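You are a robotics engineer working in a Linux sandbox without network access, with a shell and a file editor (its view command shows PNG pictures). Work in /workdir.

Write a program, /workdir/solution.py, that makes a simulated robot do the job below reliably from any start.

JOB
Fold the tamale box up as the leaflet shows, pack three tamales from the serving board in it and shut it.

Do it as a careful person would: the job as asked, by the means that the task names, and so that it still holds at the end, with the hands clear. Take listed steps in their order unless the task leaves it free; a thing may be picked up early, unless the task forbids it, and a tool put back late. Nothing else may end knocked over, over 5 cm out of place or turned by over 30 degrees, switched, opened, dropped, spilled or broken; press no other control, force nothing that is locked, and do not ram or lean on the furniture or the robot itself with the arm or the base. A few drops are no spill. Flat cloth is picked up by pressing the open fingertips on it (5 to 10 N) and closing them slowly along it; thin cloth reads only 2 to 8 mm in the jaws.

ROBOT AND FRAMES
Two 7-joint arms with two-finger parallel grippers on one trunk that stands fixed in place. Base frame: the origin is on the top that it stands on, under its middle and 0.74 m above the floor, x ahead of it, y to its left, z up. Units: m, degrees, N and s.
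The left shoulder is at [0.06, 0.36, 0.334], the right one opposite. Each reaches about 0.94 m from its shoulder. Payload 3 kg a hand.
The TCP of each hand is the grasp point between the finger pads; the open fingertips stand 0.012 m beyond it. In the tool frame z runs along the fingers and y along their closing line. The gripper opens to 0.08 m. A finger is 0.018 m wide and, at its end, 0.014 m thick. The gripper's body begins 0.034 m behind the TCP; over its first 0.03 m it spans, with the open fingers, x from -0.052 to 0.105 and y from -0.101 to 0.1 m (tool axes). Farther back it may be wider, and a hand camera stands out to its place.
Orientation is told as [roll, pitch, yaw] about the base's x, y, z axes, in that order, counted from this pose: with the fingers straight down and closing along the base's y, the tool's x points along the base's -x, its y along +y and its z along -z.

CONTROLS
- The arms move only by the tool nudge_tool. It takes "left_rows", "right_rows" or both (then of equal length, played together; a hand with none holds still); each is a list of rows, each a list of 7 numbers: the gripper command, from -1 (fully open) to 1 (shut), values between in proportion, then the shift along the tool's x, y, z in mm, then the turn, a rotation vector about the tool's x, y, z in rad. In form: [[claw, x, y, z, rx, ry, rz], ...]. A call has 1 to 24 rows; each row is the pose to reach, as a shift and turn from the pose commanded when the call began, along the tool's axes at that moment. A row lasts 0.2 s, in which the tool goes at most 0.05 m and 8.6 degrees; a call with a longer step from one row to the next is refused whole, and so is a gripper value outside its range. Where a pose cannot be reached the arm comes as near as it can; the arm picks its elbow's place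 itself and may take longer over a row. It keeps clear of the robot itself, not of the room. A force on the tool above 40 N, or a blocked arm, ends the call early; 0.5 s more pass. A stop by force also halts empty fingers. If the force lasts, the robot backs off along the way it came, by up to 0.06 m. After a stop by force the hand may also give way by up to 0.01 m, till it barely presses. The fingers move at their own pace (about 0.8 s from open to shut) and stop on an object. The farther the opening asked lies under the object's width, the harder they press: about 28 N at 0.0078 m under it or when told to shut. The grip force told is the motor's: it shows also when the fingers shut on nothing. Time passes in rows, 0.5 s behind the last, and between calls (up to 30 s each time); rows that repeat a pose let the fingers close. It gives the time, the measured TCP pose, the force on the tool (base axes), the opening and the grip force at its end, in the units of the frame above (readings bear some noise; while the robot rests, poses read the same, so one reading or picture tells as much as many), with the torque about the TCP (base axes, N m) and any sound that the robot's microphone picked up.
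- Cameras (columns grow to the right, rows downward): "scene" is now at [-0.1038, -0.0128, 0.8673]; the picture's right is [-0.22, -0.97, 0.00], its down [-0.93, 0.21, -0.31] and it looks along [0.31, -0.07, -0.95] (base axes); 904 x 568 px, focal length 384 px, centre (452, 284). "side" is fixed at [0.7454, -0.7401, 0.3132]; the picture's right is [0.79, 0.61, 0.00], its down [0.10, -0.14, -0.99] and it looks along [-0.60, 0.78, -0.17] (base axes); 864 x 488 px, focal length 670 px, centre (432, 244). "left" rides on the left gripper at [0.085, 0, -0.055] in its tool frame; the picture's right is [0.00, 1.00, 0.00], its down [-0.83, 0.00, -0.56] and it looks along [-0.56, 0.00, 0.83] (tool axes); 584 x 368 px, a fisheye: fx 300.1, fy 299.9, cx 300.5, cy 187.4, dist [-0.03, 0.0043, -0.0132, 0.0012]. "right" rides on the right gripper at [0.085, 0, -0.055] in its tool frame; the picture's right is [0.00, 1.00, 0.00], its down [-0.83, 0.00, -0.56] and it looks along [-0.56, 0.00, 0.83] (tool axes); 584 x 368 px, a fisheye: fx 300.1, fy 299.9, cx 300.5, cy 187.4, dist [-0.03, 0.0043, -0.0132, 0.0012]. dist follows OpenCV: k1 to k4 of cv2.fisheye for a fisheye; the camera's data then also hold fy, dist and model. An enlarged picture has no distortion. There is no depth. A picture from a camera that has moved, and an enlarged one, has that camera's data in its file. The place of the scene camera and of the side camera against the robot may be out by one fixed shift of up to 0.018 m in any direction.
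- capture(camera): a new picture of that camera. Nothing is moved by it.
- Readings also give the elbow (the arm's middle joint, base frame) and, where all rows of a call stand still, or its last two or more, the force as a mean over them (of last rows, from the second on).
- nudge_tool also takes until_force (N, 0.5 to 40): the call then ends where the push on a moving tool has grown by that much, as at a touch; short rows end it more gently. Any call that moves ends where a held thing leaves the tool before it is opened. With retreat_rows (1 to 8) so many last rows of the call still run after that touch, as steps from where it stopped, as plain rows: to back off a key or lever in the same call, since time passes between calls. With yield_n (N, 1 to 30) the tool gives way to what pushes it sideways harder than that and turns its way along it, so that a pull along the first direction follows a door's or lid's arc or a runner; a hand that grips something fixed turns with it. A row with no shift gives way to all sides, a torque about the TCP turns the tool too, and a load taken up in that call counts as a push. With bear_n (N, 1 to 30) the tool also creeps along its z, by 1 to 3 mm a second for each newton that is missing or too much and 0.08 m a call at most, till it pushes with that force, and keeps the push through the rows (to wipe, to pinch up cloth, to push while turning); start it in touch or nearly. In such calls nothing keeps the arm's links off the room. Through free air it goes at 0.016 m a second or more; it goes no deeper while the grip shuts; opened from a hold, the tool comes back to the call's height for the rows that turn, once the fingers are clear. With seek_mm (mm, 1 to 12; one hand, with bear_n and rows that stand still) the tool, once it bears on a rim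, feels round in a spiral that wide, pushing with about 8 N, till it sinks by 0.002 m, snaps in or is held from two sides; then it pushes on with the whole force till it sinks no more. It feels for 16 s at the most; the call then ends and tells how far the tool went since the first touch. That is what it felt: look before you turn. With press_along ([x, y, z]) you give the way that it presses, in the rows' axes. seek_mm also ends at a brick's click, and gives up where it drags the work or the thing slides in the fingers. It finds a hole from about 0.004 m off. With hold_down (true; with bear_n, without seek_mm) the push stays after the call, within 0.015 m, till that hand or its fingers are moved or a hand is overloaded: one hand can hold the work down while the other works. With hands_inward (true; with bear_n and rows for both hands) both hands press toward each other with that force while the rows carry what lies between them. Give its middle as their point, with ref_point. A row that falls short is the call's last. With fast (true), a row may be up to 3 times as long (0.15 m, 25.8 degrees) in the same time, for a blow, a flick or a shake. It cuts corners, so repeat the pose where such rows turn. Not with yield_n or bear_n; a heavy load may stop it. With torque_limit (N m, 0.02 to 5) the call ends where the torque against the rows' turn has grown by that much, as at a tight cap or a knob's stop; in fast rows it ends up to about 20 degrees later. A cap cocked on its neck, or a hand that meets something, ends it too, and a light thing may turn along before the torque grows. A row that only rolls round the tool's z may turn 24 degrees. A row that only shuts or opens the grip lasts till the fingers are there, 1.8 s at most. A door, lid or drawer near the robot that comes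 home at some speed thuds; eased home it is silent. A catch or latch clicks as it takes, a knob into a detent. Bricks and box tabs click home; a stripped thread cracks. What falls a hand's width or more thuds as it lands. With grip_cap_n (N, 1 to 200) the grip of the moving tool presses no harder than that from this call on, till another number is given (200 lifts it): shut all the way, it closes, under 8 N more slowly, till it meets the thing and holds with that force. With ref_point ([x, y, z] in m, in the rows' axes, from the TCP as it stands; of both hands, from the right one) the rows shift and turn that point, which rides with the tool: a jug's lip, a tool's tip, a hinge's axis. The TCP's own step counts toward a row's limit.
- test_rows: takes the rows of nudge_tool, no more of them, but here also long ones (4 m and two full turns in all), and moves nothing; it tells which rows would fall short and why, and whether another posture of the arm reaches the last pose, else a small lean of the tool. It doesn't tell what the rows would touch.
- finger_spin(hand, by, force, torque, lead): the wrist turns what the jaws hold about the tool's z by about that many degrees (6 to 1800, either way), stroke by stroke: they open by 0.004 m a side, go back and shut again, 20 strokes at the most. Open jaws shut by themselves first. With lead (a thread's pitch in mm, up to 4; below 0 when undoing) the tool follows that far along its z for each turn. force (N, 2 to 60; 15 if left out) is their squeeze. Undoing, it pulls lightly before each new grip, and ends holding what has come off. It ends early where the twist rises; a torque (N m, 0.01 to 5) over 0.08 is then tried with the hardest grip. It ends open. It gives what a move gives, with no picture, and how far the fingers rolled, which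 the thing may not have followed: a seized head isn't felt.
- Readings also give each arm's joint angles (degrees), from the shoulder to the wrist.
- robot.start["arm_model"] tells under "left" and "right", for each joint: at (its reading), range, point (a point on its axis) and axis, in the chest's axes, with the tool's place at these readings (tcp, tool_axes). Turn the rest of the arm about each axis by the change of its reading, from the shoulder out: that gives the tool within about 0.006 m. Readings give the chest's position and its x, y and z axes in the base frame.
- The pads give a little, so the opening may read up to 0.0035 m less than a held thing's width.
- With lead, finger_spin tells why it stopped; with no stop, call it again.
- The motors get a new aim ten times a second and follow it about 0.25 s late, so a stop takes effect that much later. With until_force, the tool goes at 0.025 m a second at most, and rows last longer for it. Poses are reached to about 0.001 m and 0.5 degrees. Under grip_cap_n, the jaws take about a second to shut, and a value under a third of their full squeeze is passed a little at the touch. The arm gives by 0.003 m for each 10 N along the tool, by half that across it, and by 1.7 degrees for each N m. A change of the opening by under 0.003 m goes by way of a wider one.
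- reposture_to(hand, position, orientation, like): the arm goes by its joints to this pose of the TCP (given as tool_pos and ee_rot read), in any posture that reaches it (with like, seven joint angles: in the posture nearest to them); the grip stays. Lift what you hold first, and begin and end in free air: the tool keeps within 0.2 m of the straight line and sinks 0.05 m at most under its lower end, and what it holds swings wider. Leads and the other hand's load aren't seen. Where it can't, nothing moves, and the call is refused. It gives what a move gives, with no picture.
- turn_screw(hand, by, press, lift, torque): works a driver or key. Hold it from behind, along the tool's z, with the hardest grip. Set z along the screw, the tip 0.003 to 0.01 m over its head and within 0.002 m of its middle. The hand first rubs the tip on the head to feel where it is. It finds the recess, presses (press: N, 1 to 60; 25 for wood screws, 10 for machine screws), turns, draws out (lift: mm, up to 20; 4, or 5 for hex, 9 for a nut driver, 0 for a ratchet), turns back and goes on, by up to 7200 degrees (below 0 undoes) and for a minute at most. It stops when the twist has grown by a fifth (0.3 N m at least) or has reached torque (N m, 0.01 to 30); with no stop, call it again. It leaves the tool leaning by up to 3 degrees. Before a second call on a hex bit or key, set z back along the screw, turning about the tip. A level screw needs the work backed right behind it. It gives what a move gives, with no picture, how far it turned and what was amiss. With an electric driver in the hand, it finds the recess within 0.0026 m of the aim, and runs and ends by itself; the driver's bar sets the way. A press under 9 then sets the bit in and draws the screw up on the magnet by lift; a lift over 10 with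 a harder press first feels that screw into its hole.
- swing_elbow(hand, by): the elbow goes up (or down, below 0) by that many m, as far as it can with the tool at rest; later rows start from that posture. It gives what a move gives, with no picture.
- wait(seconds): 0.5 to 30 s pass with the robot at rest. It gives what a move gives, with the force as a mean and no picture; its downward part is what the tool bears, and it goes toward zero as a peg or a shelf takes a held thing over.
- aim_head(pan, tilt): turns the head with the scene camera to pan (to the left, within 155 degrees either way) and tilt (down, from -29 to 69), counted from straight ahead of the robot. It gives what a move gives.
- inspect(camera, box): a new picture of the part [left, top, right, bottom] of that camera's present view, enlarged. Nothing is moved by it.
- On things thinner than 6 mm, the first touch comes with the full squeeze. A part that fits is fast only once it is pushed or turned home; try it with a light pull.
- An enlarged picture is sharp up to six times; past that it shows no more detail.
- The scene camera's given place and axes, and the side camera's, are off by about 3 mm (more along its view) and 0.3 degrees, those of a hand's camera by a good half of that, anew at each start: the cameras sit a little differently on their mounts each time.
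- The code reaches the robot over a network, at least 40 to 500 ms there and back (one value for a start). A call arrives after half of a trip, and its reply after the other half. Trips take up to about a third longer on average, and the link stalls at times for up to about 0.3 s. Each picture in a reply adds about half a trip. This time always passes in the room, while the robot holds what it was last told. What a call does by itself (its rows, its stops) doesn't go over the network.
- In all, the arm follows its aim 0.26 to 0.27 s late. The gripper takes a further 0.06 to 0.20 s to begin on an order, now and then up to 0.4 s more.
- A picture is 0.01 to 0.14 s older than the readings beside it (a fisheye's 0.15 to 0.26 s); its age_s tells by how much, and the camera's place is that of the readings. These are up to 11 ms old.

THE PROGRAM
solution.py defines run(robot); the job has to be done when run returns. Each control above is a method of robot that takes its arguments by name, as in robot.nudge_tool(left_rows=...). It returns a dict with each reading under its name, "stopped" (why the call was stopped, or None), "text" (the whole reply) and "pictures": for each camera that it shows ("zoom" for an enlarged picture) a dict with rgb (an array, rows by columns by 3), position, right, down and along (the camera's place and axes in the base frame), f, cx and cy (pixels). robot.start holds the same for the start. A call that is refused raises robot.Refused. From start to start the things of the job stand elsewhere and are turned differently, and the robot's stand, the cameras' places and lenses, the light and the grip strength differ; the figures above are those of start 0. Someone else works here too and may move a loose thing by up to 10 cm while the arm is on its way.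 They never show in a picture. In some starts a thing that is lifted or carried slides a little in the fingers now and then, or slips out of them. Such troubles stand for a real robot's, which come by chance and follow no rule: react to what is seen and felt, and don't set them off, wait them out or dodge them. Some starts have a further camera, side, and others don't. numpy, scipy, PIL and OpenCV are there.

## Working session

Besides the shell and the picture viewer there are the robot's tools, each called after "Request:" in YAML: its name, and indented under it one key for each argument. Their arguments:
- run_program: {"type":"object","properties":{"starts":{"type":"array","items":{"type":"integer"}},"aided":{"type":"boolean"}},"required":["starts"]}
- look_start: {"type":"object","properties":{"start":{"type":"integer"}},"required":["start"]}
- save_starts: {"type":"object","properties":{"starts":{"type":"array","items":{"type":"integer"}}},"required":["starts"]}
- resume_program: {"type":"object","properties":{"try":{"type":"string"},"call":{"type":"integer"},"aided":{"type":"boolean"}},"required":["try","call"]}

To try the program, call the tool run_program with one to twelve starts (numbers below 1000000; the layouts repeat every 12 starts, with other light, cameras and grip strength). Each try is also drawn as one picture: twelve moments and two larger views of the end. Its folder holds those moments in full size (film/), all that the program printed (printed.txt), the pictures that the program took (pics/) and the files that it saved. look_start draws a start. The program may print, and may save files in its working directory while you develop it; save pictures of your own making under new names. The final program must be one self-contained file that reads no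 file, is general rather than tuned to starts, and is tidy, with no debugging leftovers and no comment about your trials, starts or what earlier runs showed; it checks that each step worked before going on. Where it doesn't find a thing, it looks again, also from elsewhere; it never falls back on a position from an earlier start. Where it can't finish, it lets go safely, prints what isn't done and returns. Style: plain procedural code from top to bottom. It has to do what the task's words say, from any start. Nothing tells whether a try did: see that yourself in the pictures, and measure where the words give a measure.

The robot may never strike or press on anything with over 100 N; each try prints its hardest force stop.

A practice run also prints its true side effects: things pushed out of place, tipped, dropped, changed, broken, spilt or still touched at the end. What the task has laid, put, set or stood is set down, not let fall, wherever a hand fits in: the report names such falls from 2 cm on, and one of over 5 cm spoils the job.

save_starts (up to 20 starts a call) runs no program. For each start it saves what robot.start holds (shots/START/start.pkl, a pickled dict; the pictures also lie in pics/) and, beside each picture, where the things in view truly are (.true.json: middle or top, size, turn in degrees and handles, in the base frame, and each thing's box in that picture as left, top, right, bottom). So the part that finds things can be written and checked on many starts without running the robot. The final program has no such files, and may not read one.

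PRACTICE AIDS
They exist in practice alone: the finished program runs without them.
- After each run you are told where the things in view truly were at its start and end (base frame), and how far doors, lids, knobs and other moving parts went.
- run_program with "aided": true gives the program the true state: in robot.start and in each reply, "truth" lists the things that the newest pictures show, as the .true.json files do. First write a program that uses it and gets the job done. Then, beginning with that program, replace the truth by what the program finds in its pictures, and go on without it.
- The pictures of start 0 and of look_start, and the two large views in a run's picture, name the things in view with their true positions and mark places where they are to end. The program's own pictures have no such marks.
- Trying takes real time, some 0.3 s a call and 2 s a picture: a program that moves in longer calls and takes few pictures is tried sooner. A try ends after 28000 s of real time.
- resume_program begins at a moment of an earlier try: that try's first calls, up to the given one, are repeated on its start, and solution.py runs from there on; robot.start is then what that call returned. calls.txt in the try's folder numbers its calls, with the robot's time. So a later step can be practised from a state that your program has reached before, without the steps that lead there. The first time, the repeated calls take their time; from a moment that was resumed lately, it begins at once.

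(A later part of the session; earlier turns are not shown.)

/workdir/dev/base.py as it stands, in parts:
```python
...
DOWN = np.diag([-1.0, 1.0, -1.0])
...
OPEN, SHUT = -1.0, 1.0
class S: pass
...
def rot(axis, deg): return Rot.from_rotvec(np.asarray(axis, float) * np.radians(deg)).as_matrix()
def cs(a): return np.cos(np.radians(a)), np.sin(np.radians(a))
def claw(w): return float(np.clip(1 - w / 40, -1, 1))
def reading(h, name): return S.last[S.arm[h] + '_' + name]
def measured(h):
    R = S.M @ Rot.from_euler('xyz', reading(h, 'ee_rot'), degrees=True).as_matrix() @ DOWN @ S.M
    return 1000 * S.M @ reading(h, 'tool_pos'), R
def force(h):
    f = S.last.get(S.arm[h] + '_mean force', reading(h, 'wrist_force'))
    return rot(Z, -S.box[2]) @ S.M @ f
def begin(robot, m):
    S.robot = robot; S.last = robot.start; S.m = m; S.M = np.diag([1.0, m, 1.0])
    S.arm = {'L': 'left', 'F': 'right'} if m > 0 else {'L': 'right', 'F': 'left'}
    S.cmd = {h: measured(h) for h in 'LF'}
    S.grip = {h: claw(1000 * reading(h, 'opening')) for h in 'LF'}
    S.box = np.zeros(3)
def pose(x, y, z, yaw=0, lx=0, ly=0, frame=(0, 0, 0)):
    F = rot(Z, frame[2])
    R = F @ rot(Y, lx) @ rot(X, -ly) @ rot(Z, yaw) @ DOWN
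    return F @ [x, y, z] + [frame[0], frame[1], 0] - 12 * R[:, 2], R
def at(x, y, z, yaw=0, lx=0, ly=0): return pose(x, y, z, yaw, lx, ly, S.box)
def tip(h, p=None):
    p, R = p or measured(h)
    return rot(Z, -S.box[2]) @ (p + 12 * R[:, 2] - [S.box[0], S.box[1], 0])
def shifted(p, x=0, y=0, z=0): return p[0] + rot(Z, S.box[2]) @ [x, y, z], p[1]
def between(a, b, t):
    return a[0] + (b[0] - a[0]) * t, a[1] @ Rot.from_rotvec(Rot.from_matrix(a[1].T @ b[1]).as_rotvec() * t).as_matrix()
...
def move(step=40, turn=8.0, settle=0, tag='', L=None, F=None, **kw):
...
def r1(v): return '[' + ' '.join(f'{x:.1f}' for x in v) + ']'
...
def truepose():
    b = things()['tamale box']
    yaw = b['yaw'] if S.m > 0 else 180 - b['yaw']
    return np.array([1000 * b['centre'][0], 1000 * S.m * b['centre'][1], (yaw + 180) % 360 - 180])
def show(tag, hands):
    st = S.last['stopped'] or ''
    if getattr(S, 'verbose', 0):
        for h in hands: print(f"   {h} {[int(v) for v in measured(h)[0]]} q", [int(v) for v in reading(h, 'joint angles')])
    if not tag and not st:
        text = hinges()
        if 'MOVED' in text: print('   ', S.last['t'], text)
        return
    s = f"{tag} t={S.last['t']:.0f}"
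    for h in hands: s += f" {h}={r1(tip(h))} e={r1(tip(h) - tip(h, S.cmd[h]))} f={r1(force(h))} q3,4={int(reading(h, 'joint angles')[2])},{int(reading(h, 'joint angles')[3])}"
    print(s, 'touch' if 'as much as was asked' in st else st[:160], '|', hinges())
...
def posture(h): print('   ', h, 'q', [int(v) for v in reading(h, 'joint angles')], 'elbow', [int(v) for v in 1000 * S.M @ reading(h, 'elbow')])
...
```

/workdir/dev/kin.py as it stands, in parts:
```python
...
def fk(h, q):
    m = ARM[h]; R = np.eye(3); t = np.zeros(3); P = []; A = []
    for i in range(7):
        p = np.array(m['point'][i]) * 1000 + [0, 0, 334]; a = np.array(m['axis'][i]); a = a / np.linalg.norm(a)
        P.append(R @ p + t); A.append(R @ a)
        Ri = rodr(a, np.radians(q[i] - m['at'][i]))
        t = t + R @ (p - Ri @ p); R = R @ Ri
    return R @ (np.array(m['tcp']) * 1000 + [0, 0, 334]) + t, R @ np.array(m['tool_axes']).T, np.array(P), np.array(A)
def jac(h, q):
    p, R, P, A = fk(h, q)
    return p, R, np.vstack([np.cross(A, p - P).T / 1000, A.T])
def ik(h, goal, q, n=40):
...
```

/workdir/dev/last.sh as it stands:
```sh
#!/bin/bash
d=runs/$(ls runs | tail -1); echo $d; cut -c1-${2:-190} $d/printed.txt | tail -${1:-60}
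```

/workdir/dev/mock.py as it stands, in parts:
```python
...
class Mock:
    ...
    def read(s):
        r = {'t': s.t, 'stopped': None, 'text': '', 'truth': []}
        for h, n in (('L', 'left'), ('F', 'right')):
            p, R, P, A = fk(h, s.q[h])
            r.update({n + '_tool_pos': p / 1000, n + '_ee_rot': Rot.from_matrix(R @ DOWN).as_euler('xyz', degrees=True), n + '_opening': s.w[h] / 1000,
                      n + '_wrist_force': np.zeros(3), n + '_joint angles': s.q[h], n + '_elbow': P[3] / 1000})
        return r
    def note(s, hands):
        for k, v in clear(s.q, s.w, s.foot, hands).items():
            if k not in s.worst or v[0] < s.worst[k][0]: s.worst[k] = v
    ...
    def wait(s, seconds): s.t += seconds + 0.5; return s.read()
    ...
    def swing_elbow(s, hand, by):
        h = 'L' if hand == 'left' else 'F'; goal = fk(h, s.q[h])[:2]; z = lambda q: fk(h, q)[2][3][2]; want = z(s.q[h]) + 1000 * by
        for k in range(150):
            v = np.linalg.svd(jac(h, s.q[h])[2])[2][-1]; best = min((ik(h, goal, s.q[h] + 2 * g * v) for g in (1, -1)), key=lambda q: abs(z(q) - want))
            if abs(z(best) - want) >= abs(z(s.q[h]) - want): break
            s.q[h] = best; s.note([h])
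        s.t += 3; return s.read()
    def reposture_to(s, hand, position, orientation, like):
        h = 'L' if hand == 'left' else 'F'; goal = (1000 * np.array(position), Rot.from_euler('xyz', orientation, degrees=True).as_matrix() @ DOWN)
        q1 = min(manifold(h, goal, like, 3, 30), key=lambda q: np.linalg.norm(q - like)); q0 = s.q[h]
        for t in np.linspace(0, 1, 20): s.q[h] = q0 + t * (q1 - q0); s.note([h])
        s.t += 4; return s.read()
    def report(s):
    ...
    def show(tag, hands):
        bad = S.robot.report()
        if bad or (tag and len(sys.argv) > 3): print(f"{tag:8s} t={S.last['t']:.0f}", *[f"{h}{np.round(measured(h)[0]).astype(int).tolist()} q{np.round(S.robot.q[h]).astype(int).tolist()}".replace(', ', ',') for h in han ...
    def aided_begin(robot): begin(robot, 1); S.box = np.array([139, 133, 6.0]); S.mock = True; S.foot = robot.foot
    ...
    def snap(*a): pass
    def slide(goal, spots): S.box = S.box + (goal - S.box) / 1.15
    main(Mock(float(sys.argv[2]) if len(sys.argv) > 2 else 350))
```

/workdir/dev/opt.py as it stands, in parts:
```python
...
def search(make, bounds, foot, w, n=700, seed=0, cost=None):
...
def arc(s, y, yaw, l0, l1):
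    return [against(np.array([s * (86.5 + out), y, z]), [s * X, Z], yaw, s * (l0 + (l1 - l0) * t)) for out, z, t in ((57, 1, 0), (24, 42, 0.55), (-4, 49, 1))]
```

```bash
cd /workdir; cat >> dev/opt.py <<'EOF'
def misfit(box, foot, farup=False, nearup=False, front=True):
    pts = [(82, -186, 0), (87, -128, 0), (126, 184, 0), (126, 243, 0), (82, 265, 0), (65, 310, 0)] if front else [(87, -76, 0), (126, 184, 0), (126, 243, 0), (82, 265, 0), (65, 310, 0)]
    side = lambda up: [(112, -109, 45), (108, -128, 37), (90, -128, 3), (112, 112, 45)] if up else [(127, -128, 0), (138, -109, 0), (138, 112, 0)]
    P = np.array([p for p in pts + side(farup)] + [(-x, y, z) for x, y, z in pts + side(nearup)], float)
    P = P @ rot(Z, box[2]).T + [box[0], box[1], 0]
    leaf = np.minimum(P[:, 0] - 0.5 * P[:, 2] - foot + 8, P[:, 1] + 50).max(); board = np.minimum(-124 - P[:, 1], 295 - P[:, 0]).max()
    return max(leaf, 0) + max(board, 0)
EOF
cat > /tmp/a.py <<'EOF'
import sys; sys.path.insert(0,'/workdir/dev')
from opt import *
which=sys.argv[1]
for foot in (315,400):
    def far(v):
        S.box=np.array([v['cx'],v['cy'],v['psi']]); return {'L':arc(1,v['py'],0,0,v['lam']),'F':[at(v['hx'],v['py']+v['dy'],3,v['hyaw'],v['hl'])]}
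    def nearpress(v):
        S.box=np.array([v['cx'],v['cy'],v['psi']]); return {'F':arc(-1,v['py'],0,v['l0'],v['l1']),'L':[at(v['hx'],v['py']+v['dy'],3,v['hyaw'],v['hl'])]}
    if which=='far': search(far,dict(cx=(110,foot-150),cy=(30,130),psi=(-20,60),py=(-55,55),lam=(0,30),hx=(-120,0),dy=(-35,35),hyaw=(-20,20),hl=(-15,15),sL=(0,160),sF=(0,120)),foot,{'L':0,'F':80},1000,cost=lambda v:2*misfit([v['cx'],v['cy'],v['psi']],foot))
    else:
        search(nearpress,dict(cx=(110,foot-100),cy=(30,150),psi=(0,90),py=(-55,55),l0=(-15,0),l1=(-10,25),hx=(30,65),dy=(-35,35),hyaw=(-1,1),hl=(0,12),sL=(0,160),sF=(0,120)),foot,{'L':80,'F':0},1000,cost=lambda v:2*misfit([v['cx'],v['cy'],v['psi']],foot,True))
EOF
export OMP_NUM_THREADS=1; (python3 /tmp/a.py far > /tmp/o1 2>&1 &) ; time python3 /tmp/a.py near; sleep 5; cat /tmp/o1
```

```text
foot 315 score 6 {'cx': 120, 'cy': 40, 'psi': 90, 'py': -55, 'l0': -11, 'l1': 25, 'hx': 65, 'dy': -35, 'hyaw': 1, 'hl': 2, 'sL': 139, 'sF': 115}
    {'L': [82, 26, -37, 159, -84, -17, -138], 'F': [10, 22, 41, 162, -67, 23, 26]} arms=55(hand/hand) Llim=15(j4) Flim=12(j4)
foot 400 score 11 {'cx': 199, 'cy': 49, 'psi': 90, 'py': -45, 'l0': -5, 'l1': 25, 'hx': 65, 'dy': -35, 'hyaw': 0, 'hl': 6, 'sL': 151, 'sF': 120}
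    {'L': [27, 23, 2, 154, -90, -4, -151], 'F': [1, 25, 38, 157, -74, 20, 20]} arms=58(hand/hand) Llim=20(j4) Flim=17(j4)
foot 315 score -7 {'cx': 134, 'cy': 113, 'psi': 11, 'py': 9, 'lam': 30, 'hx': -63, 'dy': -6, 'hyaw': 9, 'hl': 2, 'sL': 103, 'sF': 105}
    {'L': [28, 20, -1, 161, -72, 0, 111], 'F': [39, 38, 40, 136, -59, 26, 108]} arms=47(hand/l7) Lleaf=14(hand) Llim=6(j4) Fpole=41(wrist/) Flim=11(j7)
foot 400 score 19 {'cx': 189, 'cy': 114, 'psi': 20, 'py': -55, 'lam': 30, 'hx': -62, 'dy': -31, 'hyaw': 20, 'hl': -12, 'sL': 30, 'sF': 45}
    {'L': [34, 21, 2, 155, -15, 3, 71], 'F': [105, 26, -33, 155, -48, -5, 84]} Llim=18(j4) Flim=19(j4)
real	2m45.660s
user	2m40.259s
sys	0m0.869s
```

```bash
cd /workdir; cat > /tmp/a.py <<'EOF'
import sys; sys.path.insert(0,'/workdir/dev')
from opt import *
yaw=int(sys.argv[1])
for foot in (315,350):
  for hy in ((-70,10),(-200,-130)):
    def nearpress(v):
        S.box=np.array([v['cx'],v['cy'],v['psi']]); return {'F':arc(-1,v['py'],yaw,v['l0'],v['l1']),'L':[at(v['hx'],v['py']+v['dy'],3,v['hyaw'],v['hl'])]}
    search(nearpress,dict(cx=(140,foot-100),cy=(66,170),psi=(-5,30),py=(-55,55),l0=(-15,0) if yaw!=90 else (-1,0),l1=(-10,25),hx=(30,62),dy=(-35,35),hyaw=hy,hl=(0,1),sL=(0,160),sF=(0,120)),foot,{'L':40,'F':0},700,cost=lambda v:2*misfit([v['cx'],v['cy'],v['psi']],foot,True))
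EOF
export OMP_NUM_THREADS=1; (python3 /tmp/a.py 180 > /tmp/o1 2>&1 &) ; time python3 /tmp/a.py 0; sleep 8; cat /tmp/o1
```

```text
foot 315 score -2 {'cx': 193, 'cy': 151, 'psi': 10, 'py': -30, 'l0': -15, 'l1': -2, 'hx': 62, 'dy': 11, 'hyaw': -33, 'hl': 1, 'sL': 144, 'sF': 118}
    {'L': [6, 21, 22, 160, -84, 7, 88], 'F': [26, 47, 50, 137, -52, 28, 108]} arms=47(hand/hand) Llim=14(j4) Fpole=48(wrist/) Flim=10(j7)
foot 315 score -1 {'cx': 198, 'cy': 134, 'psi': 9, 'py': -19, 'l0': -15, 'l1': -3, 'hx': 49, 'dy': 35, 'hyaw': -146, 'hl': 1, 'sL': 156, 'sF': 111}
    {'L': [20, 19, 8, 162, -89, 2, -21], 'F': [26, 46, 50, 138, -52, 26, 109]} arms=52(hand/hand) Lleaf=21(hand) Llim=12(j4) Fpole=49(wrist/) Flim=9(j7)
foot 350 score 5 {'cx': 216, 'cy': 160, 'psi': 14, 'py': -16, 'l0': -15, 'l1': 2, 'hx': 62, 'dy': -2, 'hyaw': -39, 'hl': 1, 'sL': 136, 'sF': 105}
    {'L': [4, 21, 20, 160, -81, 7, 79], 'F': [27, 46, 48, 134, -46, 29, 97]} arms=54(hand/hand) Llim=14(j4) Flim=14(j7)
foot 350 score 9 {'cx': 227, 'cy': 111, 'psi': 12, 'py': 26, 'l0': -15, 'l1': -2, 'hx': 61, 'dy': 24, 'hyaw': -147, 'hl': 1, 'sL': 160, 'sF': 105}
    {'L': [-10, 22, 30, 161, -88, 10, -29], 'F': [27, 45, 48, 135, -46, 28, 99]} Lleaf=25(hand) Llim=13(j4) Flim=17(j7)
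foot 315 score -11 {'cx': 192, 'cy': 166, 'psi': 10, 'py': 14, 'l0': -13, 'l1': 18, 'hx': 62, 'dy': -34, 'hyaw': -52, 'hl': 1, 'sL': 112, 'sF': 120}
    {'L': [34, 19, -6, 163, -77, -2, 64], 'F': [28, 57, 55, 125, -60, 38, -66]} arms=38(l7/hand) Lleaf=14(hand) Llim=11(j4) Fpole=35(wrist/)
foot 315 score -12 {'cx': 179, 'cy': 166, 'psi': 15, 'py': -36, 'l0': -9, 'l1': 20, 'hx': 62, 'dy': -26, 'hyaw': -151, 'hl': 0, 'sL': 100, 'sF': 120}
    {'L': [30, 19, 4, 160, -71, 1, -31], 'F': [28, 46, 51, 137, -61, 31, -66]} arms=36(l7/hand) Lleaf=14(hand) Llim=14(j4) Fpole=35(l7/)
foot 350 score 1 {'cx': 236, 'cy': 117, 'psi': 7, 'py': 50, 'l0': -3, 'l1': 25, 'hx': 62, 'dy': 35, 'hyaw': -24, 'hl': 1, 'sL': 140, 'sF': 120}
    {'L': [11, 19, 4, 162, -87, 1, 84], 'F': [29, 51, 52, 127, -67, 39, -57]} arms=50(l7/hand) Llim=12(j4) Fpole=49(wrist/)
foot 350 score -1 {'cx': 213, 'cy': 170, 'psi': 15, 'py': -21, 'l0': -1, 'l1': 25, 'hx': 62, 'dy': -28, 'hyaw': -150, 'hl': 1, 'sL': 149, 'sF': 120}
    {'L': [-10, 25, 36, 157, -82, 14, -31], 'F': [30, 45, 49, 134, -69, 34, -60]} arms=47(l7/hand) Lleaf=18(hand) Llim=17(j4) Fpole=48(wrist/)
real	3m46.908s
user	3m41.235s
sys	0m0.564s
```

```bash
cd /workdir; cp dev/ops.py dev/ops_old2.py; cat > dev/ops.py <<'EOF'
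def arm_pose(h, q):
    m = S.model['left' if h == 'L' else 'right']; R = np.eye(3); t = np.array([0, 0, 334.0]); points = []; axes = []
    for point, axis, turn in zip(1000 * np.array(m['point']), m['axis'], np.subtract(q, m['at'])):
        points.append(R @ point + t); axes.append(R @ axis)
        R = R @ rot(axis, turn); t = points[-1] - R @ point
    p = R @ m['tcp'] * 1000 + t
    return (p, R @ np.transpose(m['tool_axes'])), np.vstack([np.cross(axes, p - points).T / 1000, np.transpose(axes)])
def follow(h, q, goal, free=np.ones(7)):
    start = arm_pose(h, q)[0]
    for t in np.minimum(np.arange(1, 34) / 30, 1):
        (p, R), J = arm_pose(h, q); J = J * free; aim = between(start, goal, t)
        miss = np.r_[(aim[0] - p) / 1000, Rot.from_matrix(aim[1] @ R.T).as_rotvec()]
        q = q + np.degrees(J.T @ np.linalg.solve(J @ J.T + 1e-5 * np.eye(6), miss))
    return q
def enter(h, path, wrist, tag='enter', step=25):
    side = 1 if h == 'L' else -1; p, R = path[-1][:2]
    heading = np.degrees(np.arctan2(360 - side * p[1], p[0] - 60))
    yaw = (side * np.degrees(np.arctan2(-R[1, 0], -R[0, 0])) + 270 - 30) % 360 - 270 + 30
    q = follow(h, np.array([heading + wrist / 2, 25, -wrist / 3, 148, wrist, 20, heading + yaw - wrist / 2]), path[-1], np.array([1, 1, 1, 1, 0, 1, 1]))
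    for p in path[-2::-1]: q = follow(h, q, p)
    if getattr(S, 'verbose', 1): print('   plan', h, np.round(q).astype(int), 'from', np.round(reading(h, 'joint angles')).astype(int))
    p, R = path[0][:2]
    S.last = S.robot.reposture_to(hand=S.arm[h], position=list(S.M @ p / 1000), orientation=list(Rot.from_matrix(S.M @ R @ S.M @ DOWN).as_euler('xyz', degrees=True)), like=list(q))
    S.cmd[h] = measured(h); show('stage', h)
    move(**{h: path}, step=step, settle=1, tag=tag)
def locate():
    S.last = S.robot.wait(seconds=0.5); S.box = truepose()
def lift(h, dz=60):
    move(**{h: [shifted(S.cmd[h], z=dz)]}, step=25)
PARK = {'L': (350, 170, 320, -60), 'F': (330, -170, 220, 45)}
def park(*hands, via=()):
    move(**{h: list(via) + [pose(*PARK[h])] for h in hands}, settle=1, tag='park')
def spot(x, y):
    """The place on the flat blank (box frame) nearest to a place on the table."""
    p = (rot(Z, -S.box[2]) @ [x - S.box[0], y - S.box[1], 0])[:2]
    return min((np.clip(p, lo, hi) for lo, hi in (([-100, -65], [100, 65]), ([-50, -125], [50, 200]))), key=lambda q: np.hypot(*(q - p)))
def slide(goal, x, y, yaw):
    start = S.box
    move(F=[(*at(x, y, 75, yaw), OPEN), at(x, y, 13, yaw)], step=25, settle=2)
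    move(F=[at(x, y, 0, yaw)], step=2.5, settle=3, tag='press')
    move(F=[pose(x, y, 0, yaw, frame=start + t * (goal - start)) for t in np.linspace(0, 1, 5)[1:]], step=4.5, turn=3, settle=2, tag='slide')
    move(F=[shifted(S.cmd['F'], z=75)], step=25); locate()
def fetch(goal):
    for k in range(5):
        miss = np.array(goal) - S.box
        if np.hypot(*miss[:2]) < 9 and abs(miss[2]) < 4: return
        slide(S.box + 1.1 * miss, *spot(170, 70), 20 - S.box[2] - miss[2] / 2)
def against(point, normals, yaw, lx=0, ly=0):
    """Pose whose shut fingertips touch the planes through a point (box frame)."""
    R = pose(0, 0, 0, yaw, lx, ly)[1]; point = np.array(point, float)
    for n in normals:
        v = -R.T @ n
        point = point + n * (5.5 * abs(v[0]) + 14 * abs(v[1]) - 3.5 * v[2] + 3.5 * np.hypot(v[0], v[2]))
    return at(*point, yaw, lx, ly)
def hold_down(h, x, y, yaw, newtons=23):
    move(**{h: [at(x, y, 12, yaw)]}, step=25, settle=2)
    move(**{h: [at(x, y, -4, yaw)]}, step=2.5, settle=3)
    move(**{h: [shifted(S.cmd[h], z=-np.clip((newtons - force(h)[2]) / 3, -3, 5))]}, step=2.5, settle=2, tag='hold')
def raise_flap(h, hinge, u, width, hand0, hand1, push, final=92):
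    go = lambda path, **kw: move(**{h: path}, **kw)
    hinge = np.array([*hinge, 0.0]); hand0 = np.array(hand0, float); hand1 = np.array(hand1, float)
    edge = lambda out, z: against(hinge + u * out + Z * z, [u, Z], *(hand0 + (hand1 - hand0) * np.clip(1 - out / (width - 6), 0, 1)))
    height = lambda: (tip(h) - tip(h, edge(width, 0)))[2]
    go([edge(width + 5, 12)], step=18, settle=1)
    go([edge(width + 5, 3)], step=3, settle=2)
    offset = height() - 3
    go([edge(width + 5, -0.6 - offset)], step=0.6, settle=2, tag='land')
    low = 0.7 - min(offset, 1.0) * 0.5
    out = width - push / 3
    go([edge(width + 5, low), edge(width + 5, low), edge(out, low)], step=1.0, settle=3, tag='push')
    for k in range(3):
        miss = push - u @ force(h)
        if miss < 1.5 or hasattr(S, 'mock'): break
        out -= min(miss / 2.2, 4)
        go([edge(out, low)], step=1.2, settle=2, tag='push')
    off = 0 if hasattr(S, 'mock') else u @ (tip(h) - tip(h, edge(width, 0))) + 0.5
    S.box[:2] += (rot(Z, S.box[2]) @ u * off)[:2]; out -= off
    arc = lambda a: edge(out - width * (1 - cs(a)[0]), low + (width - 4) * cs(a)[1])
    go([arc(a) for a in np.arange(3, 46, 3)], settle=1, tag='arc45')
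    for a in np.arange(45, final, 12): go([arc(b) for b in a + np.arange(3, 13, 3)], settle=1, tag=f'arc{a + 12}')
    go([shifted(S.cmd[h], *(u[:2] * 6), 10), shifted(S.cmd[h], *(u[:2] * 25), 30)], step=6, settle=1, tag='back')
def wall_pose(s, y, r, lean, yaw, out=0):
    c, n = cs(lean)
    return at(s * (86.5 + out - r * n), y, 1.5 + r * c, yaw, -s * lean)
def pinch(h, s, y, yaw, out=12, width=70, r=16):
    move(**{h: [(*wall_pose(s, y, 65, 0, yaw, out), claw(width))]}, settle=2)
    move(**{h: [wall_pose(s, y, r, 0, yaw, out)]}, step=12, settle=1)
    move(**{h: [(*wall_pose(s, y, r, 0, yaw, out * (1 - t)), claw(width * (1 - t))) for t in np.linspace(0, 1, 8)[1:]]}, settle=4, tag='pinch')
    S.hold = (h, s, y, yaw, r); S.lean = 0
def tilt(lean):
    h, s, y, yaw, r = S.hold
    move(**{h: [wall_pose(s, y, r, a, yaw) for a in np.linspace(S.lean, lean, 8)[1:]]}, settle=2, tag='lean'); S.lean = lean
def carry(goal):
    h, s, y, yaw, r = S.hold; start = S.box; path = []
    for t in np.linspace(0, 1, 5)[1:]:
        S.box = start + t * (np.array(goal) - start); path.append(wall_pose(s, y, r, S.lean, yaw))
    move(**{h: path}, step=10, turn=4, settle=2, tag='carry')
def release():
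    h, s, y, yaw, r = S.hold
    move(**{h: [(*wall_pose(s, y, r, S.lean, yaw, 10 * t), claw(60 * t)) for t in (0.25, 0.5, 0.75, 1)]}, settle=2)
    move(**{h: [wall_pose(s, y, 75, S.lean, yaw, 10)]}, step=15, tag='release')
EOF
sed -i "s/    S.box = np.zeros(3)/    S.box = np.zeros(3); S.model = getattr(S, 'model', None) or robot.start.get('arm_model') or __import__('pickle').load(open('\/workdir\/shots\/0\/start.pkl', 'rb'))['arm_model']/" dev/base.py
python3 - <<'EOF'
s=open('/workdir/dev/mock.py').read()
s=s.replace("    def slide(goal, spots): S.box = S.box + (goal - S.box) / 1.15\n","    real_slide = slide\n    def slide(goal, *a): real_slide(goal, *a); S.box = S.box + (goal - S.box) / 1.1\n")
s=s.replace("        for t in np.linspace(0, 1, 20): s.q[h] = q0 + t * (q1 - q0); s.note([h])\n","        a = fk(h, q0)[0]; dev = np.zeros(3)\n        for t in np.linspace(0, 1, 20):\n            s.q[h] = q0 + t * (q1 - q0); s.note([h]); d = fk(h, s.q[h])[0] - a - t * (goal[0] - a); dev = max(dev, d, key=np.linalg.norm)\n        print('   wander', np.round(dev))\n")
open('/workdir/dev/mock.py','w').write(s)
EOF
cat > dev/e24.py <<'EOF'
def sides(foot):
    move(**{h: [(np.r_[S.cmd[h][0][:2], 330], S.cmd[h][1])] for h in 'LF'})
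    park('L', 'F')
    enter('F', [pose(230, -30, 170, 20), pose(170, 70, 80, 20)], -50); locate()
    fetch([min(165, foot - 185), 115, 10])
    enter('F', [(*at(-20, -10, 90, 15), OPEN), at(-55, -5, 40, 15)], -55)
    hold_down('F', -55, -5, 15)
    enter('L', [(*pose(340, 150, 250, -10), SHUT), at(165, 5, 110, 0, 15), at(153, 5, 30, 0)], -72)
    raise_flap('L', (86.5, 5), X, 52, (0, 0, 0), (0, 28, 0), 14)
    park('L', via=[pose(310, 150, 200, 0, 15)]); lift('F', 80); park('F', via=[pose(200, -40, 140, 30)]); locate()
    enter('L', [pose(280, 80, 220, -80), wall_pose(1, -45, 70, 0, -90, 12)], -50)
    pinch('L', 1, -45, -90); tilt(26)
    carry([min(227, foot - 120), 135, 11]); release(); park('L', via=[pose(280, 100, 200, -80)]); locate()
    enter('F', [(*pose(200, 0, 170, 10), SHUT), at(-140, -15, 90, 0, 15), at(-153, -15, 30, 0, 15)], -48)
    enter('L', [(*pose(330, 170, 260, -30), OPEN), at(62, -10, 70, -35)], -82)
    hold_down('L', 62, -10, -35)
    raise_flap('F', (-86.5, -15), -X, 52, (0, 15, 0), (0, 0, 0), 14)
    lift('L', 70); park('L', via=[pose(330, 170, 260, -30)]); locate()
def main(robot):
    aided_begin(robot); S.allow = 0
    sides(getattr(S, 'foot', 370))
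    snap('side')
EOF
export OMP_NUM_THREADS=1; python3 dev/mock.py e24 350
```

```text
   plan F [-54  34 111 157 -46  47  76] from [ 24 -31  12 165   9  46 -16]
   wander [ -20.  -80. -122.]
   plan F [ 15  27  59 140 -44  33  85] from [  5  24  58 146 -47  29  82]
   wander [ 2.  1. -0.]
   plan L [-88  50 125 156 -44  66  61] from [ 32 -36   1 153   1  63 -27]
   wander [ -62.   75. -191.]
stage    t=37 L[340,150,262] q[-88,50,125,156,-44,66,61] !! arms=24(hand/wrist)
push     t=50 L[305,145,13] q[-16,28,39,156,-83,17,112] !! arms=41(hand/hand)
arc45    t=54 L[291,142,47] q[-35,24,59,162,-53,20,85] !! arms=41(hand/hand)
arc57    t=56 L[283,141,54] q[-42,28,66,162,-46,25,79] !! arms=44(hand/l7)
arc69    t=58 L[274,139,59] q[-47,33,69,161,-42,31,74] !! arms=43(hand/l7)
arc81    t=60 L[265,138,62] q[-49,38,70,160,-38,36,70] !! arms=44(hand/l7)
arc93    t=62 L[254,136,62] q[-49,39,70,160,-37,37,70] !! arms=38(hand/l7)
back     t=64 L[279,140,92] q[-58,40,79,158,-33,45,67] !! arms=40(hand/wrist)
   plan L [-74  42 123 158 -43  57   4] from [-81  65 127 149 -46  85  14]
   wander [  2. -10.   3.]
         t=94 L[318,107,27] q[9,20,33,153,-105,32,62] !! Lleaf=7(hand)
park     t=98 L[350,170,332] q[32,-37,1,153,1,63,-28] !! Llim=4(j4)
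   plan F [-44  34 107 155 -47  47  92] from [-87  57 118 161 -53  68  30]
   wander [ 9. 10. -2.]
   plan L [-83  65 122 157 -52  78  47] from [ 32 -37   1 153   1  63 -28]
   wander [ -93.   76. -205.]
stage    t=110 L[330,170,272] q[-83,65,122,157,-52,78,47] !! arms=11(hand/wrist)
enter    t=112 L[290,137,82] q[-59,47,82,162,-81,47,73] !! arms=34(hand/wrist) Lself=33(strip/l2)
park     t=148 L[350,170,332] q[-78,68,126,149,-49,88,17] !! Lself=33(strip/l2)
```

```bash
cd /workdir; cat > dev/e25.py <<'EOF'
def sw(h, by):
    t = S.last['t']; S.last = S.robot.swing_elbow(hand=S.arm[h], by=by / 1000)
    print(h, by, 'dt %.1f' % (S.last['t'] - t), S.last['stopped'], 'err', r1(measured(h)[0] - S.cmd[h][0]), [(k, v) for k, v in S.last.items() if isinstance(v, str) and k != 'text']); posture(h)
def main(robot):
    aided_begin(robot); S.allow = 0
    move(**{h: [(np.r_[S.cmd[h][0][:2], 330], S.cmd[h][1])] for h in 'LF'})
    park('L', 'F')
    move(F=[pose(230, -30, 170, 20), pose(170, 70, 80, 20)]); posture('F')
    for by in (-5, -10, -20, 15, 200, -20, 200): sw('F', by)
    locate(); fetch([165, 115, 12]); posture('F')
    park('F', via=[pose(200, -40, 140, 30)])
    move(L=[pose(320, 120, 200, 0, 15), at(160, 5, 70, 0, 10)]); posture('L')
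    for by in (-5, -10, -20, -30, 200, -20, 200): sw('L', by)
    print(S.last['text'][:300])
EOF
cat dev/base.py dev/ops.py dev/e25.py > solution.py
```

```text
(no output)
```

Request:
run_program:
  starts: [7]
  aided: true

```text
start 7: the program ran to its end; ended at 43 s after 25 calls; force stops 0; side effects: none; picture: runs/038_start7/film.png
truly, at the start (base frame, m): tamale box middle [0.139, -0.133, 0.002], turned 174.0 degrees; tamale middle [0.146, 0.195, 0.022], turned -180.0 degrees; tamale box inside top [0.139, -0.135, 0.003], turned 174.0 degrees; tamale middle [0.228, 0.195, 0.022], turned -175.0 degrees; tamale middle [0.064, 0.195, 0.022], turned 175.0 degrees; box leaflet middle [0.466, -0.182, 0.133], turned -87.0 degrees; door lever middle [0.772, 0.612, 0.281], turned to -0.0 degrees (shut 0.0, open 40.0); tamale box left front ear middle [0.261, -0.045, 0.002], turned to -0.0 degrees (shut 90.0, open 0.0); serving board middle [0.146, 0.195, 0.006], turned -90.0 degrees; tamale box left side middle [0.252, -0.144, 0.002], turned to -0.0 degrees (shut 90.0, open 0.0)
truly, at the end (base frame, m): tamale box middle [0.165, -0.12, 0.002], turned 170.0 degrees; tamale middle [0.146, 0.195, 0.022], turned -180.0 degrees; tamale box inside top [0.165, -0.121, 0.003], turned 170.0 degrees; tamale middle [0.228, 0.195, 0.022], turned -175.0 degrees; tamale middle [0.064, 0.195, 0.022], turned 175.0 degrees; tamale box left side middle [0.276, -0.14, 0.002], turned to 0.0 degrees (shut 90.0, open 0.0); tamale box left back ear middle [0.258, -0.238, 0.002], turned to 0.0 degrees (shut 90.0, open 0.0); box leaflet middle [0.466, -0.182, 0.133], turned -87.0 degrees; tamale box left front ear middle [0.294, -0.041, 0.002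], turned to 0.0 degrees (shut 90.0, open 0.0); tamale box back wall middle [0.147, -0.219, 0.002], turned to -0.0 degrees (shut 90.0, open 0.0); tamale box front wall middle [0.183, -0.02, 0.002], turned to -0.0 degrees (shut 90.0, open 0.0); tamale box left lid wing middle [0.23, -0.334, 0.002], turned to 0.0 degrees (shut 90.0, open 0.0); tamale box wall top middle [0.188, 0.009, 0.002], turned to 0.4 degrees (shut 90.0, open 0.0); tamale box inner wall middle [0.193, 0.038, 0.002], turned to -0.0 degrees (shut 90.0, open 0.0); tamale box lid middle [0.13, -0.313, 0.002], turned to 0.0 degrees (shut 90.0, open 0.0); tamale box right side middle [0.053, -0.099, 0.002], turned to 0.0 degrees (shut 90.0, open 0.0)
truly, parts that move: door lever turns from 0 (shut) to 40 (open) degrees: -0 at the start, -0 to -0 on the way, -0 at the end; tamale box left front ear turns from 90 (shut) to 0 (open) degrees: -0 at the start, -0 to -0 on the way, 0 at the end; tamale box left side turns from 90 (shut) to 0 (open) degrees: -0 at the start, -0 to -0 on the way, 0 at the end; tamale box inner wall turns from 90 (shut) to 0 (open) degrees: -0 at the start, -0 to -0 on the way, -0 at the end; tamale box wall top turns from 90 (shut) to 0 (open) degrees: -0 at the start, -0 to 0.4 on the way, 0.4 at the end; tamale box left back ear turns from 90 (shut) to 0 (open) degrees: 0 at the start, 0 to 0 on the way, 0 at the end; tamale box front wall turns from 90 (shut) to 0 (open) degrees: -0 at the start, -0 to -0 on the way, -0 at the end; tamale box left lid wing turns from 90 (shut) to 0 (open) degrees: 0 at the start, 0 to 0 on the way, 0 at the end
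F q [32, 15, 39, 146, -24, 23, 73] elbow [155, -238, 625]
F -5 dt 0.9 None err [1.3 -0.1 -0.4] []
    F q [32, 15, 39, 146, -24, 23, 73] elbow [155, -238, 625]
F -10 dt 1.2 None err [1.3 -0.1 -0.3] []
    F q [20, 18, 49, 146, -34, 25, 80] elbow [180, -247, 618]
F -20 dt 1.2 None err [1.2 -0.4 -0.3] []
    F q [8, 25, 60, 144, -47, 30, 89] elbow [221, -263, 599]
F 15 dt 1.1 None err [0.8 -0.5 -0.4] []
    F q [14, 21, 54, 145, -40, 27, 84] elbow [195, -253, 611]
F 200 dt 1.6 None err [0.8 -0.3 -0.3] [('left hand out of reach, approached as far as the arm can', 'row 1')]
    F q [47, 12, 25, 147, -14, 21, 65] elbow [128, -232, 625]
F -20 dt 1.6 None err [1.0 -0.4 -0.3] []
    F q [15, 20, 53, 145, -39, 27, 83] elbow [193, -254, 612]
F 200 dt 1.6 None err [0.8 -0.3 -0.4] [('left hand out of reach, approached as far as the arm can', 'row 1')]
    F q [47, 12, 25, 147, -14, 21, 66] elbow [128, -232, 624]
press t=21 F=[23.4 -65.2 3.1] e=[-0.8 0.7 3.1] f=[-0.6 -1.8 8.3] q3,4=12,143  | box=[139.0 133.0 6.0]
slide t=25 F=[57.8 -84.6 3.2] e=[-0.2 0.8 3.2] f=[-2.6 1.9 7.8] q3,4=13,144  | box=[165.0 120.0 10.0]
    F q [40, 13, 26, 148, -16, 20, 59] elbow [144, -237, 622]
park t=30 F=[111.3 -315.8 218.7] e=[-0.8 -1.5 -1.3] f=[0.1 0.1 1.0] q3,4=6,165  | box=[165.0 120.0 10.0]
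    L q [23, 2, 14, 162, 18, 23, 30] elbow [135, 302, 646]
L -5 dt 0.9 None err [-0.6 -1.9 1.0] []
    L q [23, 2, 14, 162, 18, 23, 31] elbow [135, 302, 646]
L -10 dt 2.4 None err [0.0 -2.0 1.3] []
    L q [-45, 10, 76, 162, -9, 22, 50] elbow [171, 360, 637]
L -20 dt 1.3 None err [-0.3 -1.6 1.2] []
    L q [-52, 20, 77, 161, -32, 26, 66] elbow [200, 409, 624]
L -30 dt 1.3 None err [-0.2 -1.7 1.1] []
    L q [-56, 31, 77, 159, -50, 33, 78] elbow [229, 465, 594]
L 200 dt 1.5 None err [-0.4 -1.9 1.2] [('right hand out of reach, approached as far as the arm can', 'row 1')]
    L q [-47, 12, 77, 162, -13, 23, 53] elbow [176, 368, 638]
L -20 dt 1.2 None err [-0.4 -1.7 1.1] []
    L q [-52, 20, 77, 161, -32, 26, 66] elbow [202, 410, 623]
L 200 dt 1.3 None err [-0.4 -1.9 1.2] [('right hand out of reach, approached as far as the arm can', 'row 1')]
    L q [-47, 12, 77, 162, -14, 23, 53] elbow [179, 370, 637]
t: 42.8
left_tool_pos: [0.3297, 0.1715, 0.2308]
left_ee_rot: [-0.2, -0.1, -45.0]
left_wrist_force: [1.2, -1.0, -0.4]
left_ft_torque: [-0.01, 0.0, 0.0]
left_opening: 0.0801
left_grasp_force: 0.0
left_joint angles: [29.6, -31.0, 6.0, 165.3, 4.6, 45.6, -13.5]
left_elbow: [-0.0223, 0.3974, 0.6467]
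right
```

```bash
cd /workdir; dev/last.sh 60 220
```

```text
runs/038_start7
park t=4 L=[211.4 15.2 317.3] e=[-2.3 0.5 -2.7] f=[-0.7 0.9 0.5] q3,4=1,153 F=[158.3 -320.3 221.0] e=[0.0 1.0 1.0] f=[0.3 -0.0 -0.1] q3,4=12,164  | box=[139.0 133.0 6.0]
    F q [32, 15, 39, 146, -24, 23, 73] elbow [155, -238, 625]
F -5 dt 0.9 None err [1.3 -0.1 -0.4] []
    F q [32, 15, 39, 146, -24, 23, 73] elbow [155, -238, 625]
F -10 dt 1.2 None err [1.3 -0.1 -0.3] []
    F q [20, 18, 49, 146, -34, 25, 80] elbow [180, -247, 618]
F -20 dt 1.2 None err [1.2 -0.4 -0.3] []
    F q [8, 25, 60, 144, -47, 30, 89] elbow [221, -263, 599]
F 15 dt 1.1 None err [0.8 -0.5 -0.4] []
    F q [14, 21, 54, 145, -40, 27, 84] elbow [195, -253, 611]
F 200 dt 1.6 None err [0.8 -0.3 -0.3] [('left hand out of reach, approached as far as the arm can', 'row 1')]
    F q [47, 12, 25, 147, -14, 21, 65] elbow [128, -232, 625]
F -20 dt 1.6 None err [1.0 -0.4 -0.3] []
    F q [15, 20, 53, 145, -39, 27, 83] elbow [193, -254, 612]
F 200 dt 1.6 None err [0.8 -0.3 -0.4] [('left hand out of reach, approached as far as the arm can', 'row 1')]
    F q [47, 12, 25, 147, -14, 21, 66] elbow [128, -232, 624]
press t=21 F=[23.4 -65.2 3.1] e=[-0.8 0.7 3.1] f=[-0.6 -1.8 8.3] q3,4=12,143  | box=[139.0 133.0 6.0]
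slide t=25 F=[57.8 -84.6 3.2] e=[-0.2 0.8 3.2] f=[-2.6 1.9 7.8] q3,4=13,144  | box=[165.0 120.0 10.0]
    F q [40, 13, 26, 148, -16, 20, 59] elbow [144, -237, 622]
park t=30 F=[111.3 -315.8 218.7] e=[-0.8 -1.5 -1.3] f=[0.1 0.1 1.0] q3,4=6,165  | box=[165.0 120.0 10.0]
    L q [23, 2, 14, 162, 18, 23, 30] elbow [135, 302, 646]
L -5 dt 0.9 None err [-0.6 -1.9 1.0] []
    L q [23, 2, 14, 162, 18, 23, 31] elbow [135, 302, 646]
L -10 dt 2.4 None err [0.0 -2.0 1.3] []
    L q [-45, 10, 76, 162, -9, 22, 50] elbow [171, 360, 637]
L -20 dt 1.3 None err [-0.3 -1.6 1.2] []
    L q [-52, 20, 77, 161, -32, 26, 66] elbow [200, 409, 624]
L -30 dt 1.3 None err [-0.2 -1.7 1.1] []
    L q [-56, 31, 77, 159, -50, 33, 78] elbow [229, 465, 594]
L 200 dt 1.5 None err [-0.4 -1.9 1.2] [('right hand out of reach, approached as far as the arm can', 'row 1')]
    L q [-47, 12, 77, 162, -13, 23, 53] elbow [176, 368, 638]
L -20 dt 1.2 None err [-0.4 -1.7 1.1] []
    L q [-52, 20, 77, 161, -32, 26, 66] elbow [202, 410, 623]
L 200 dt 1.3 None err [-0.4 -1.9 1.2] [('right hand out of reach, approached as far as the arm can', 'row 1')]
    L q [-47, 12, 77, 162, -14, 23, 53] elbow [179, 370, 637]
t: 42.8
left_tool_pos: [0.3297, 0.1715, 0.2308]
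left_ee_rot: [-0.2, -0.1, -45.0]
left_wrist_force: [1.2, -1.0, -0.4]
left_ft_torque: [-0.01, 0.0, 0.0]
left_opening: 0.0801
left_grasp_force: 0.0
left_joint angles: [29.6, -31.0, 6.0, 165.3, 4.6, 45.6, -13.5]
left_elbow: [-0.0223, 0.3974, 0.6467]
right
```

```bash
cd /workdir; python3 - <<'EOF'
s=open('dev/ops.py').read()
s='''def swing(h, wrist):
    for k in range(4):
        miss = reading(h, 'joint angles')[4] - wrist
        if -12 < miss < 7: break
        S.last = S.robot.swing_elbow(hand=S.arm[h], by=-np.sign(miss) * max(abs(miss), 11) / 1000)
        if any('out of reach' in k for k in S.last): break
    show('swing', h)
'''+s[s.index('def locate():'):]
s=s.replace("settle=1, tag='park')\n","settle=1, tag='park')\n    for h in hands: swing(h, -10)\n")
open('dev/ops.py','w').write(s)
s=open('dev/mock.py').read()
a=s.index("        for k in range(150):\n"); b=s.index("        s.t += 3; return s.read()")
s=s[:a]+'''        prev = None; extra = {}
        for k in range(150):
            v = np.linalg.svd(jac(h, s.q[h])[2])[2][-1]; v = v * (np.sign(v[6] - v[4]) * -np.sign(by) if prev is None else np.sign(v @ prev)); prev = v
            q = ik(h, goal, s.q[h] + 3 * v)
            if (z(s.q[h]) - want) * np.sign(by) > -5: break
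            if by > 0 and z(q) < z(s.q[h]) + 0.15 * (abs(v[0]) < 0.6): extra = {'out of reach': 1}; break
            s.q[h] = q
            if k % 3 == 0: s.note([h])
        s.t += 1.3; return {**s.read(), **extra}
'''+s[b+len("        s.t += 3; return s.read()\n"):]
open('dev/mock.py','w').write(s)
s=open('dev/base.py').read()
s=s.replace("q3,4={int(reading(h, 'joint angles')[2])},{int(reading(h, 'joint angles')[3])}","q4,5={int(reading(h, 'joint angles')[3])},{int(reading(h, 'joint angles')[4])}")
s=s.replace("    if not tag and not st:","    if (not tag or tag in ('swing', 'park')) and not st:")
open('dev/base.py','w').write(s)
EOF
cat > dev/e24.py <<'EOF'
def sides(foot):
    move(**{h: [(np.r_[S.cmd[h][0][:2], 330], S.cmd[h][1])] for h in 'LF'})
    park('L', 'F')
    move(F=[pose(230, -30, 170, 20), pose(170, 70, 80, 20)]); swing('F', -35); locate()
    fetch([min(165, foot - 185), 115, 10])
    move(F=[(*at(-20, -5, 50, 15), OPEN)]); swing('F', -52)
    hold_down('F', -55, -5, 15)
    move(L=[(*at(175, 5, 170, 0, 22), SHUT), at(160, 5, 80, 0, 15)], tag='come'); swing('L', -35)
    raise_flap('L', (86.5, 5), X, 52, (0, 0, 0), (0, 28, 0), 14)
    park('L', via=[at(170, 5, 170, 0, 22)]); lift('F', 80); park('F', via=[pose(200, -40, 140, 30)]); locate()
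    move(L=[pose(280, 80, 220, -80), wall_pose(1, -45, 70, 0, -90, 12)], tag='come'); swing('L', -30)
    pinch('L', 1, -45, -90); tilt(26)
    carry([min(227, foot - 120), 135, 11]); release(); park('L', via=[pose(280, 100, 200, -80)]); locate()
    move(F=[(*pose(200, 0, 170, 10), SHUT), at(-100, -15, 70, 0, 15)], tag='come'); swing('F', -42); move(F=[at(-153, -15, 30, 0, 15)], tag='come')
    move(L=[(*at(100, -10, 160, -35, 15), OPEN), at(80, -10, 80, -35, 10)], tag='come'); swing('L', -55)
    hold_down('L', 62, -10, -35)
    raise_flap('F', (-86.5, -15), -X, 52, (0, 15, 0), (0, 0, 0), 14)
    move(F=[at(-130, -15, 75, 0, 10)])
    lift('L', 70); park('L', via=[at(100, -10, 160, -35, 15)]); locate()
def main(robot):
    aided_begin(robot); S.allow = 0
    sides(getattr(S, 'foot', 370))
    snap('side')
EOF
export OMP_NUM_THREADS=1; python3 dev/mock.py e24 350 v | grep -v "^arc[568]"
```

```text
park     t=4 L[350,170,332] q[32,-36,1,153,1,63,-27] F[330,-170,232] q[24,-31,12,165,9,46,-16]  
swing    t=5 L[350,170,332] q[53,-38,-18,153,-12,65,-16]  
swing    t=8 F[330,-170,232] q[54,-32,-21,165,-15,47,1]  
swing    t=13 F[170,70,92] q[13,23,56,145,-42,28,86]  
press    t=18 F[170,70,12] q[29,34,37,140,-61,23,101]  
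slide    t=22 F[203,53,12] q[24,34,37,141,-62,22,93]  
swing    t=25 F[146,107,62] q[26,31,47,138,-50,30,90]  
hold     t=31 F[112,100,3] q[37,38,37,135,-62,25,102]  
come     t=35 L[325,148,92] q[52,2,-16,159,22,31,27]  
swing    t=36 L[325,148,92] q[-58,32,80,158,-40,37,71]  
land     t=43 L[314,146,11] q[-17,28,38,155,-82,17,110]  
push     t=47 L[305,145,13] q[-16,28,39,156,-83,17,112] !! arms=41(hand/hand)
arc45    t=51 L[291,142,47] q[-35,24,59,162,-53,20,85] !! arms=41(hand/hand)
arc93    t=58 L[254,136,62] q[-49,39,70,160,-37,37,70] !! arms=38(hand/l7)
back     t=61 L[279,140,92] q[-58,40,79,158,-33,45,67] !! arms=40(hand/l7)
park     t=65 L[350,170,332] q[-82,65,127,149,-46,85,14]  
swing    t=70 L[350,170,332] q[-112,43,149,152,-22,68,-7]  
park     t=75 F[330,-170,232] q[-87,56,119,161,-52,67,29]  
swing    t=80 F[330,-170,232] q[-127,32,159,165,-15,47,1]  
come     t=82 L[270,88,84] q[-85,-2,139,166,7,13,-32]  
swing    t=85 L[270,88,84] q[-209,-10,252,164,-37,16,-2] !! Llim=-93(j3)
         t=87 L[270,88,79] q[-204,-11,246,163,-39,16,0] !! Llim=-82(j3)
         t=89 L[270,88,30] q[-178,-22,215,157,-67,13,22] !! Llim=-72(j3)
pinch    t=92 L[258,86,30] q[-176,-21,215,157,-68,13,24] !! Llim=-51(j3)
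lean     t=94 L[246,84,27] q[-157,-18,212,157,-98,33,69] !! Llim=-48(j3)
carry    t=97 L[308,105,27] q[-162,-19,206,154,-104,29,65] !! Llim=-47(j3)
         t=99 L[318,107,27] q[-163,-19,205,153,-105,29,64] !! Lleaf=7(hand) Llim=-42(j3)
release  t=101 L[293,102,80] q[-162,-4,209,160,-88,24,52] !! Llim=-45(j3)
park     t=104 L[350,170,332] q[-144,37,178,153,-1,63,-26] !! Llim=-44(j3)
swing    t=105 L[350,170,332] q[-128,38,162,153,-12,65,-16] !! Llim=-12(j3)
come     t=108 F[135,102,82] q[-110,-17,189,138,21,32,48] !! arms=31(hand/l7) Flim=-25(j3)
swing    t=109 F[135,102,82] q[-170,-40,242,137,-38,37,90] !! arms=34(hand/l7) Flim=-77(j3)
come     t=111 F[83,92,42] q[-160,-42,234,139,-43,30,98] !! Flim=-74(j3)
come     t=113 L[309,141,92] q[-120,1,161,164,19,25,-1] !! arms=-1(wrist/l7) Llim=2(j3)
swing    t=114 L[309,141,92] q[-60,38,82,160,-56,39,51] !! arms=-1(wrist/l7) Llim=5(j3)
hold     t=121 L[290,137,3] q[-28,38,50,155,-93,28,85]  
         t=122 F[82,92,25] q[-157,-43,230,138,-46,28,99] !! Flim=-66(j3)
         t=124 F[82,92,16] q[-156,-44,229,138,-47,27,100] !! Flim=-66(j3)
land     t=127 F[82,92,13] q[-155,-45,228,137,-47,27,100] !! Flim=-65(j3)
push     t=131 F[92,93,14] q[-156,-45,228,137,-47,28,99] !! Flim=-64(j3)
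arc45    t=135 F[106,96,47] q[-159,-38,233,139,-45,30,99] !! Flim=-69(j3)
arc93    t=142 F[143,103,61] q[-155,-31,228,138,-52,30,105] !! Flim=-65(j3)
back     t=145 F[119,99,91] q[-159,-26,236,141,-45,31,104] !! Flim=-72(j3)
         t=146 F[104,96,87] q[-165,-33,241,141,-38,33,96] !! Flim=-77(j3)
park     t=150 L[350,170,332] q[-85,61,129,149,-44,82,12]  
swing    t=156 L[350,170,332] q[-116,41,152,152,-20,67,-10]  
```

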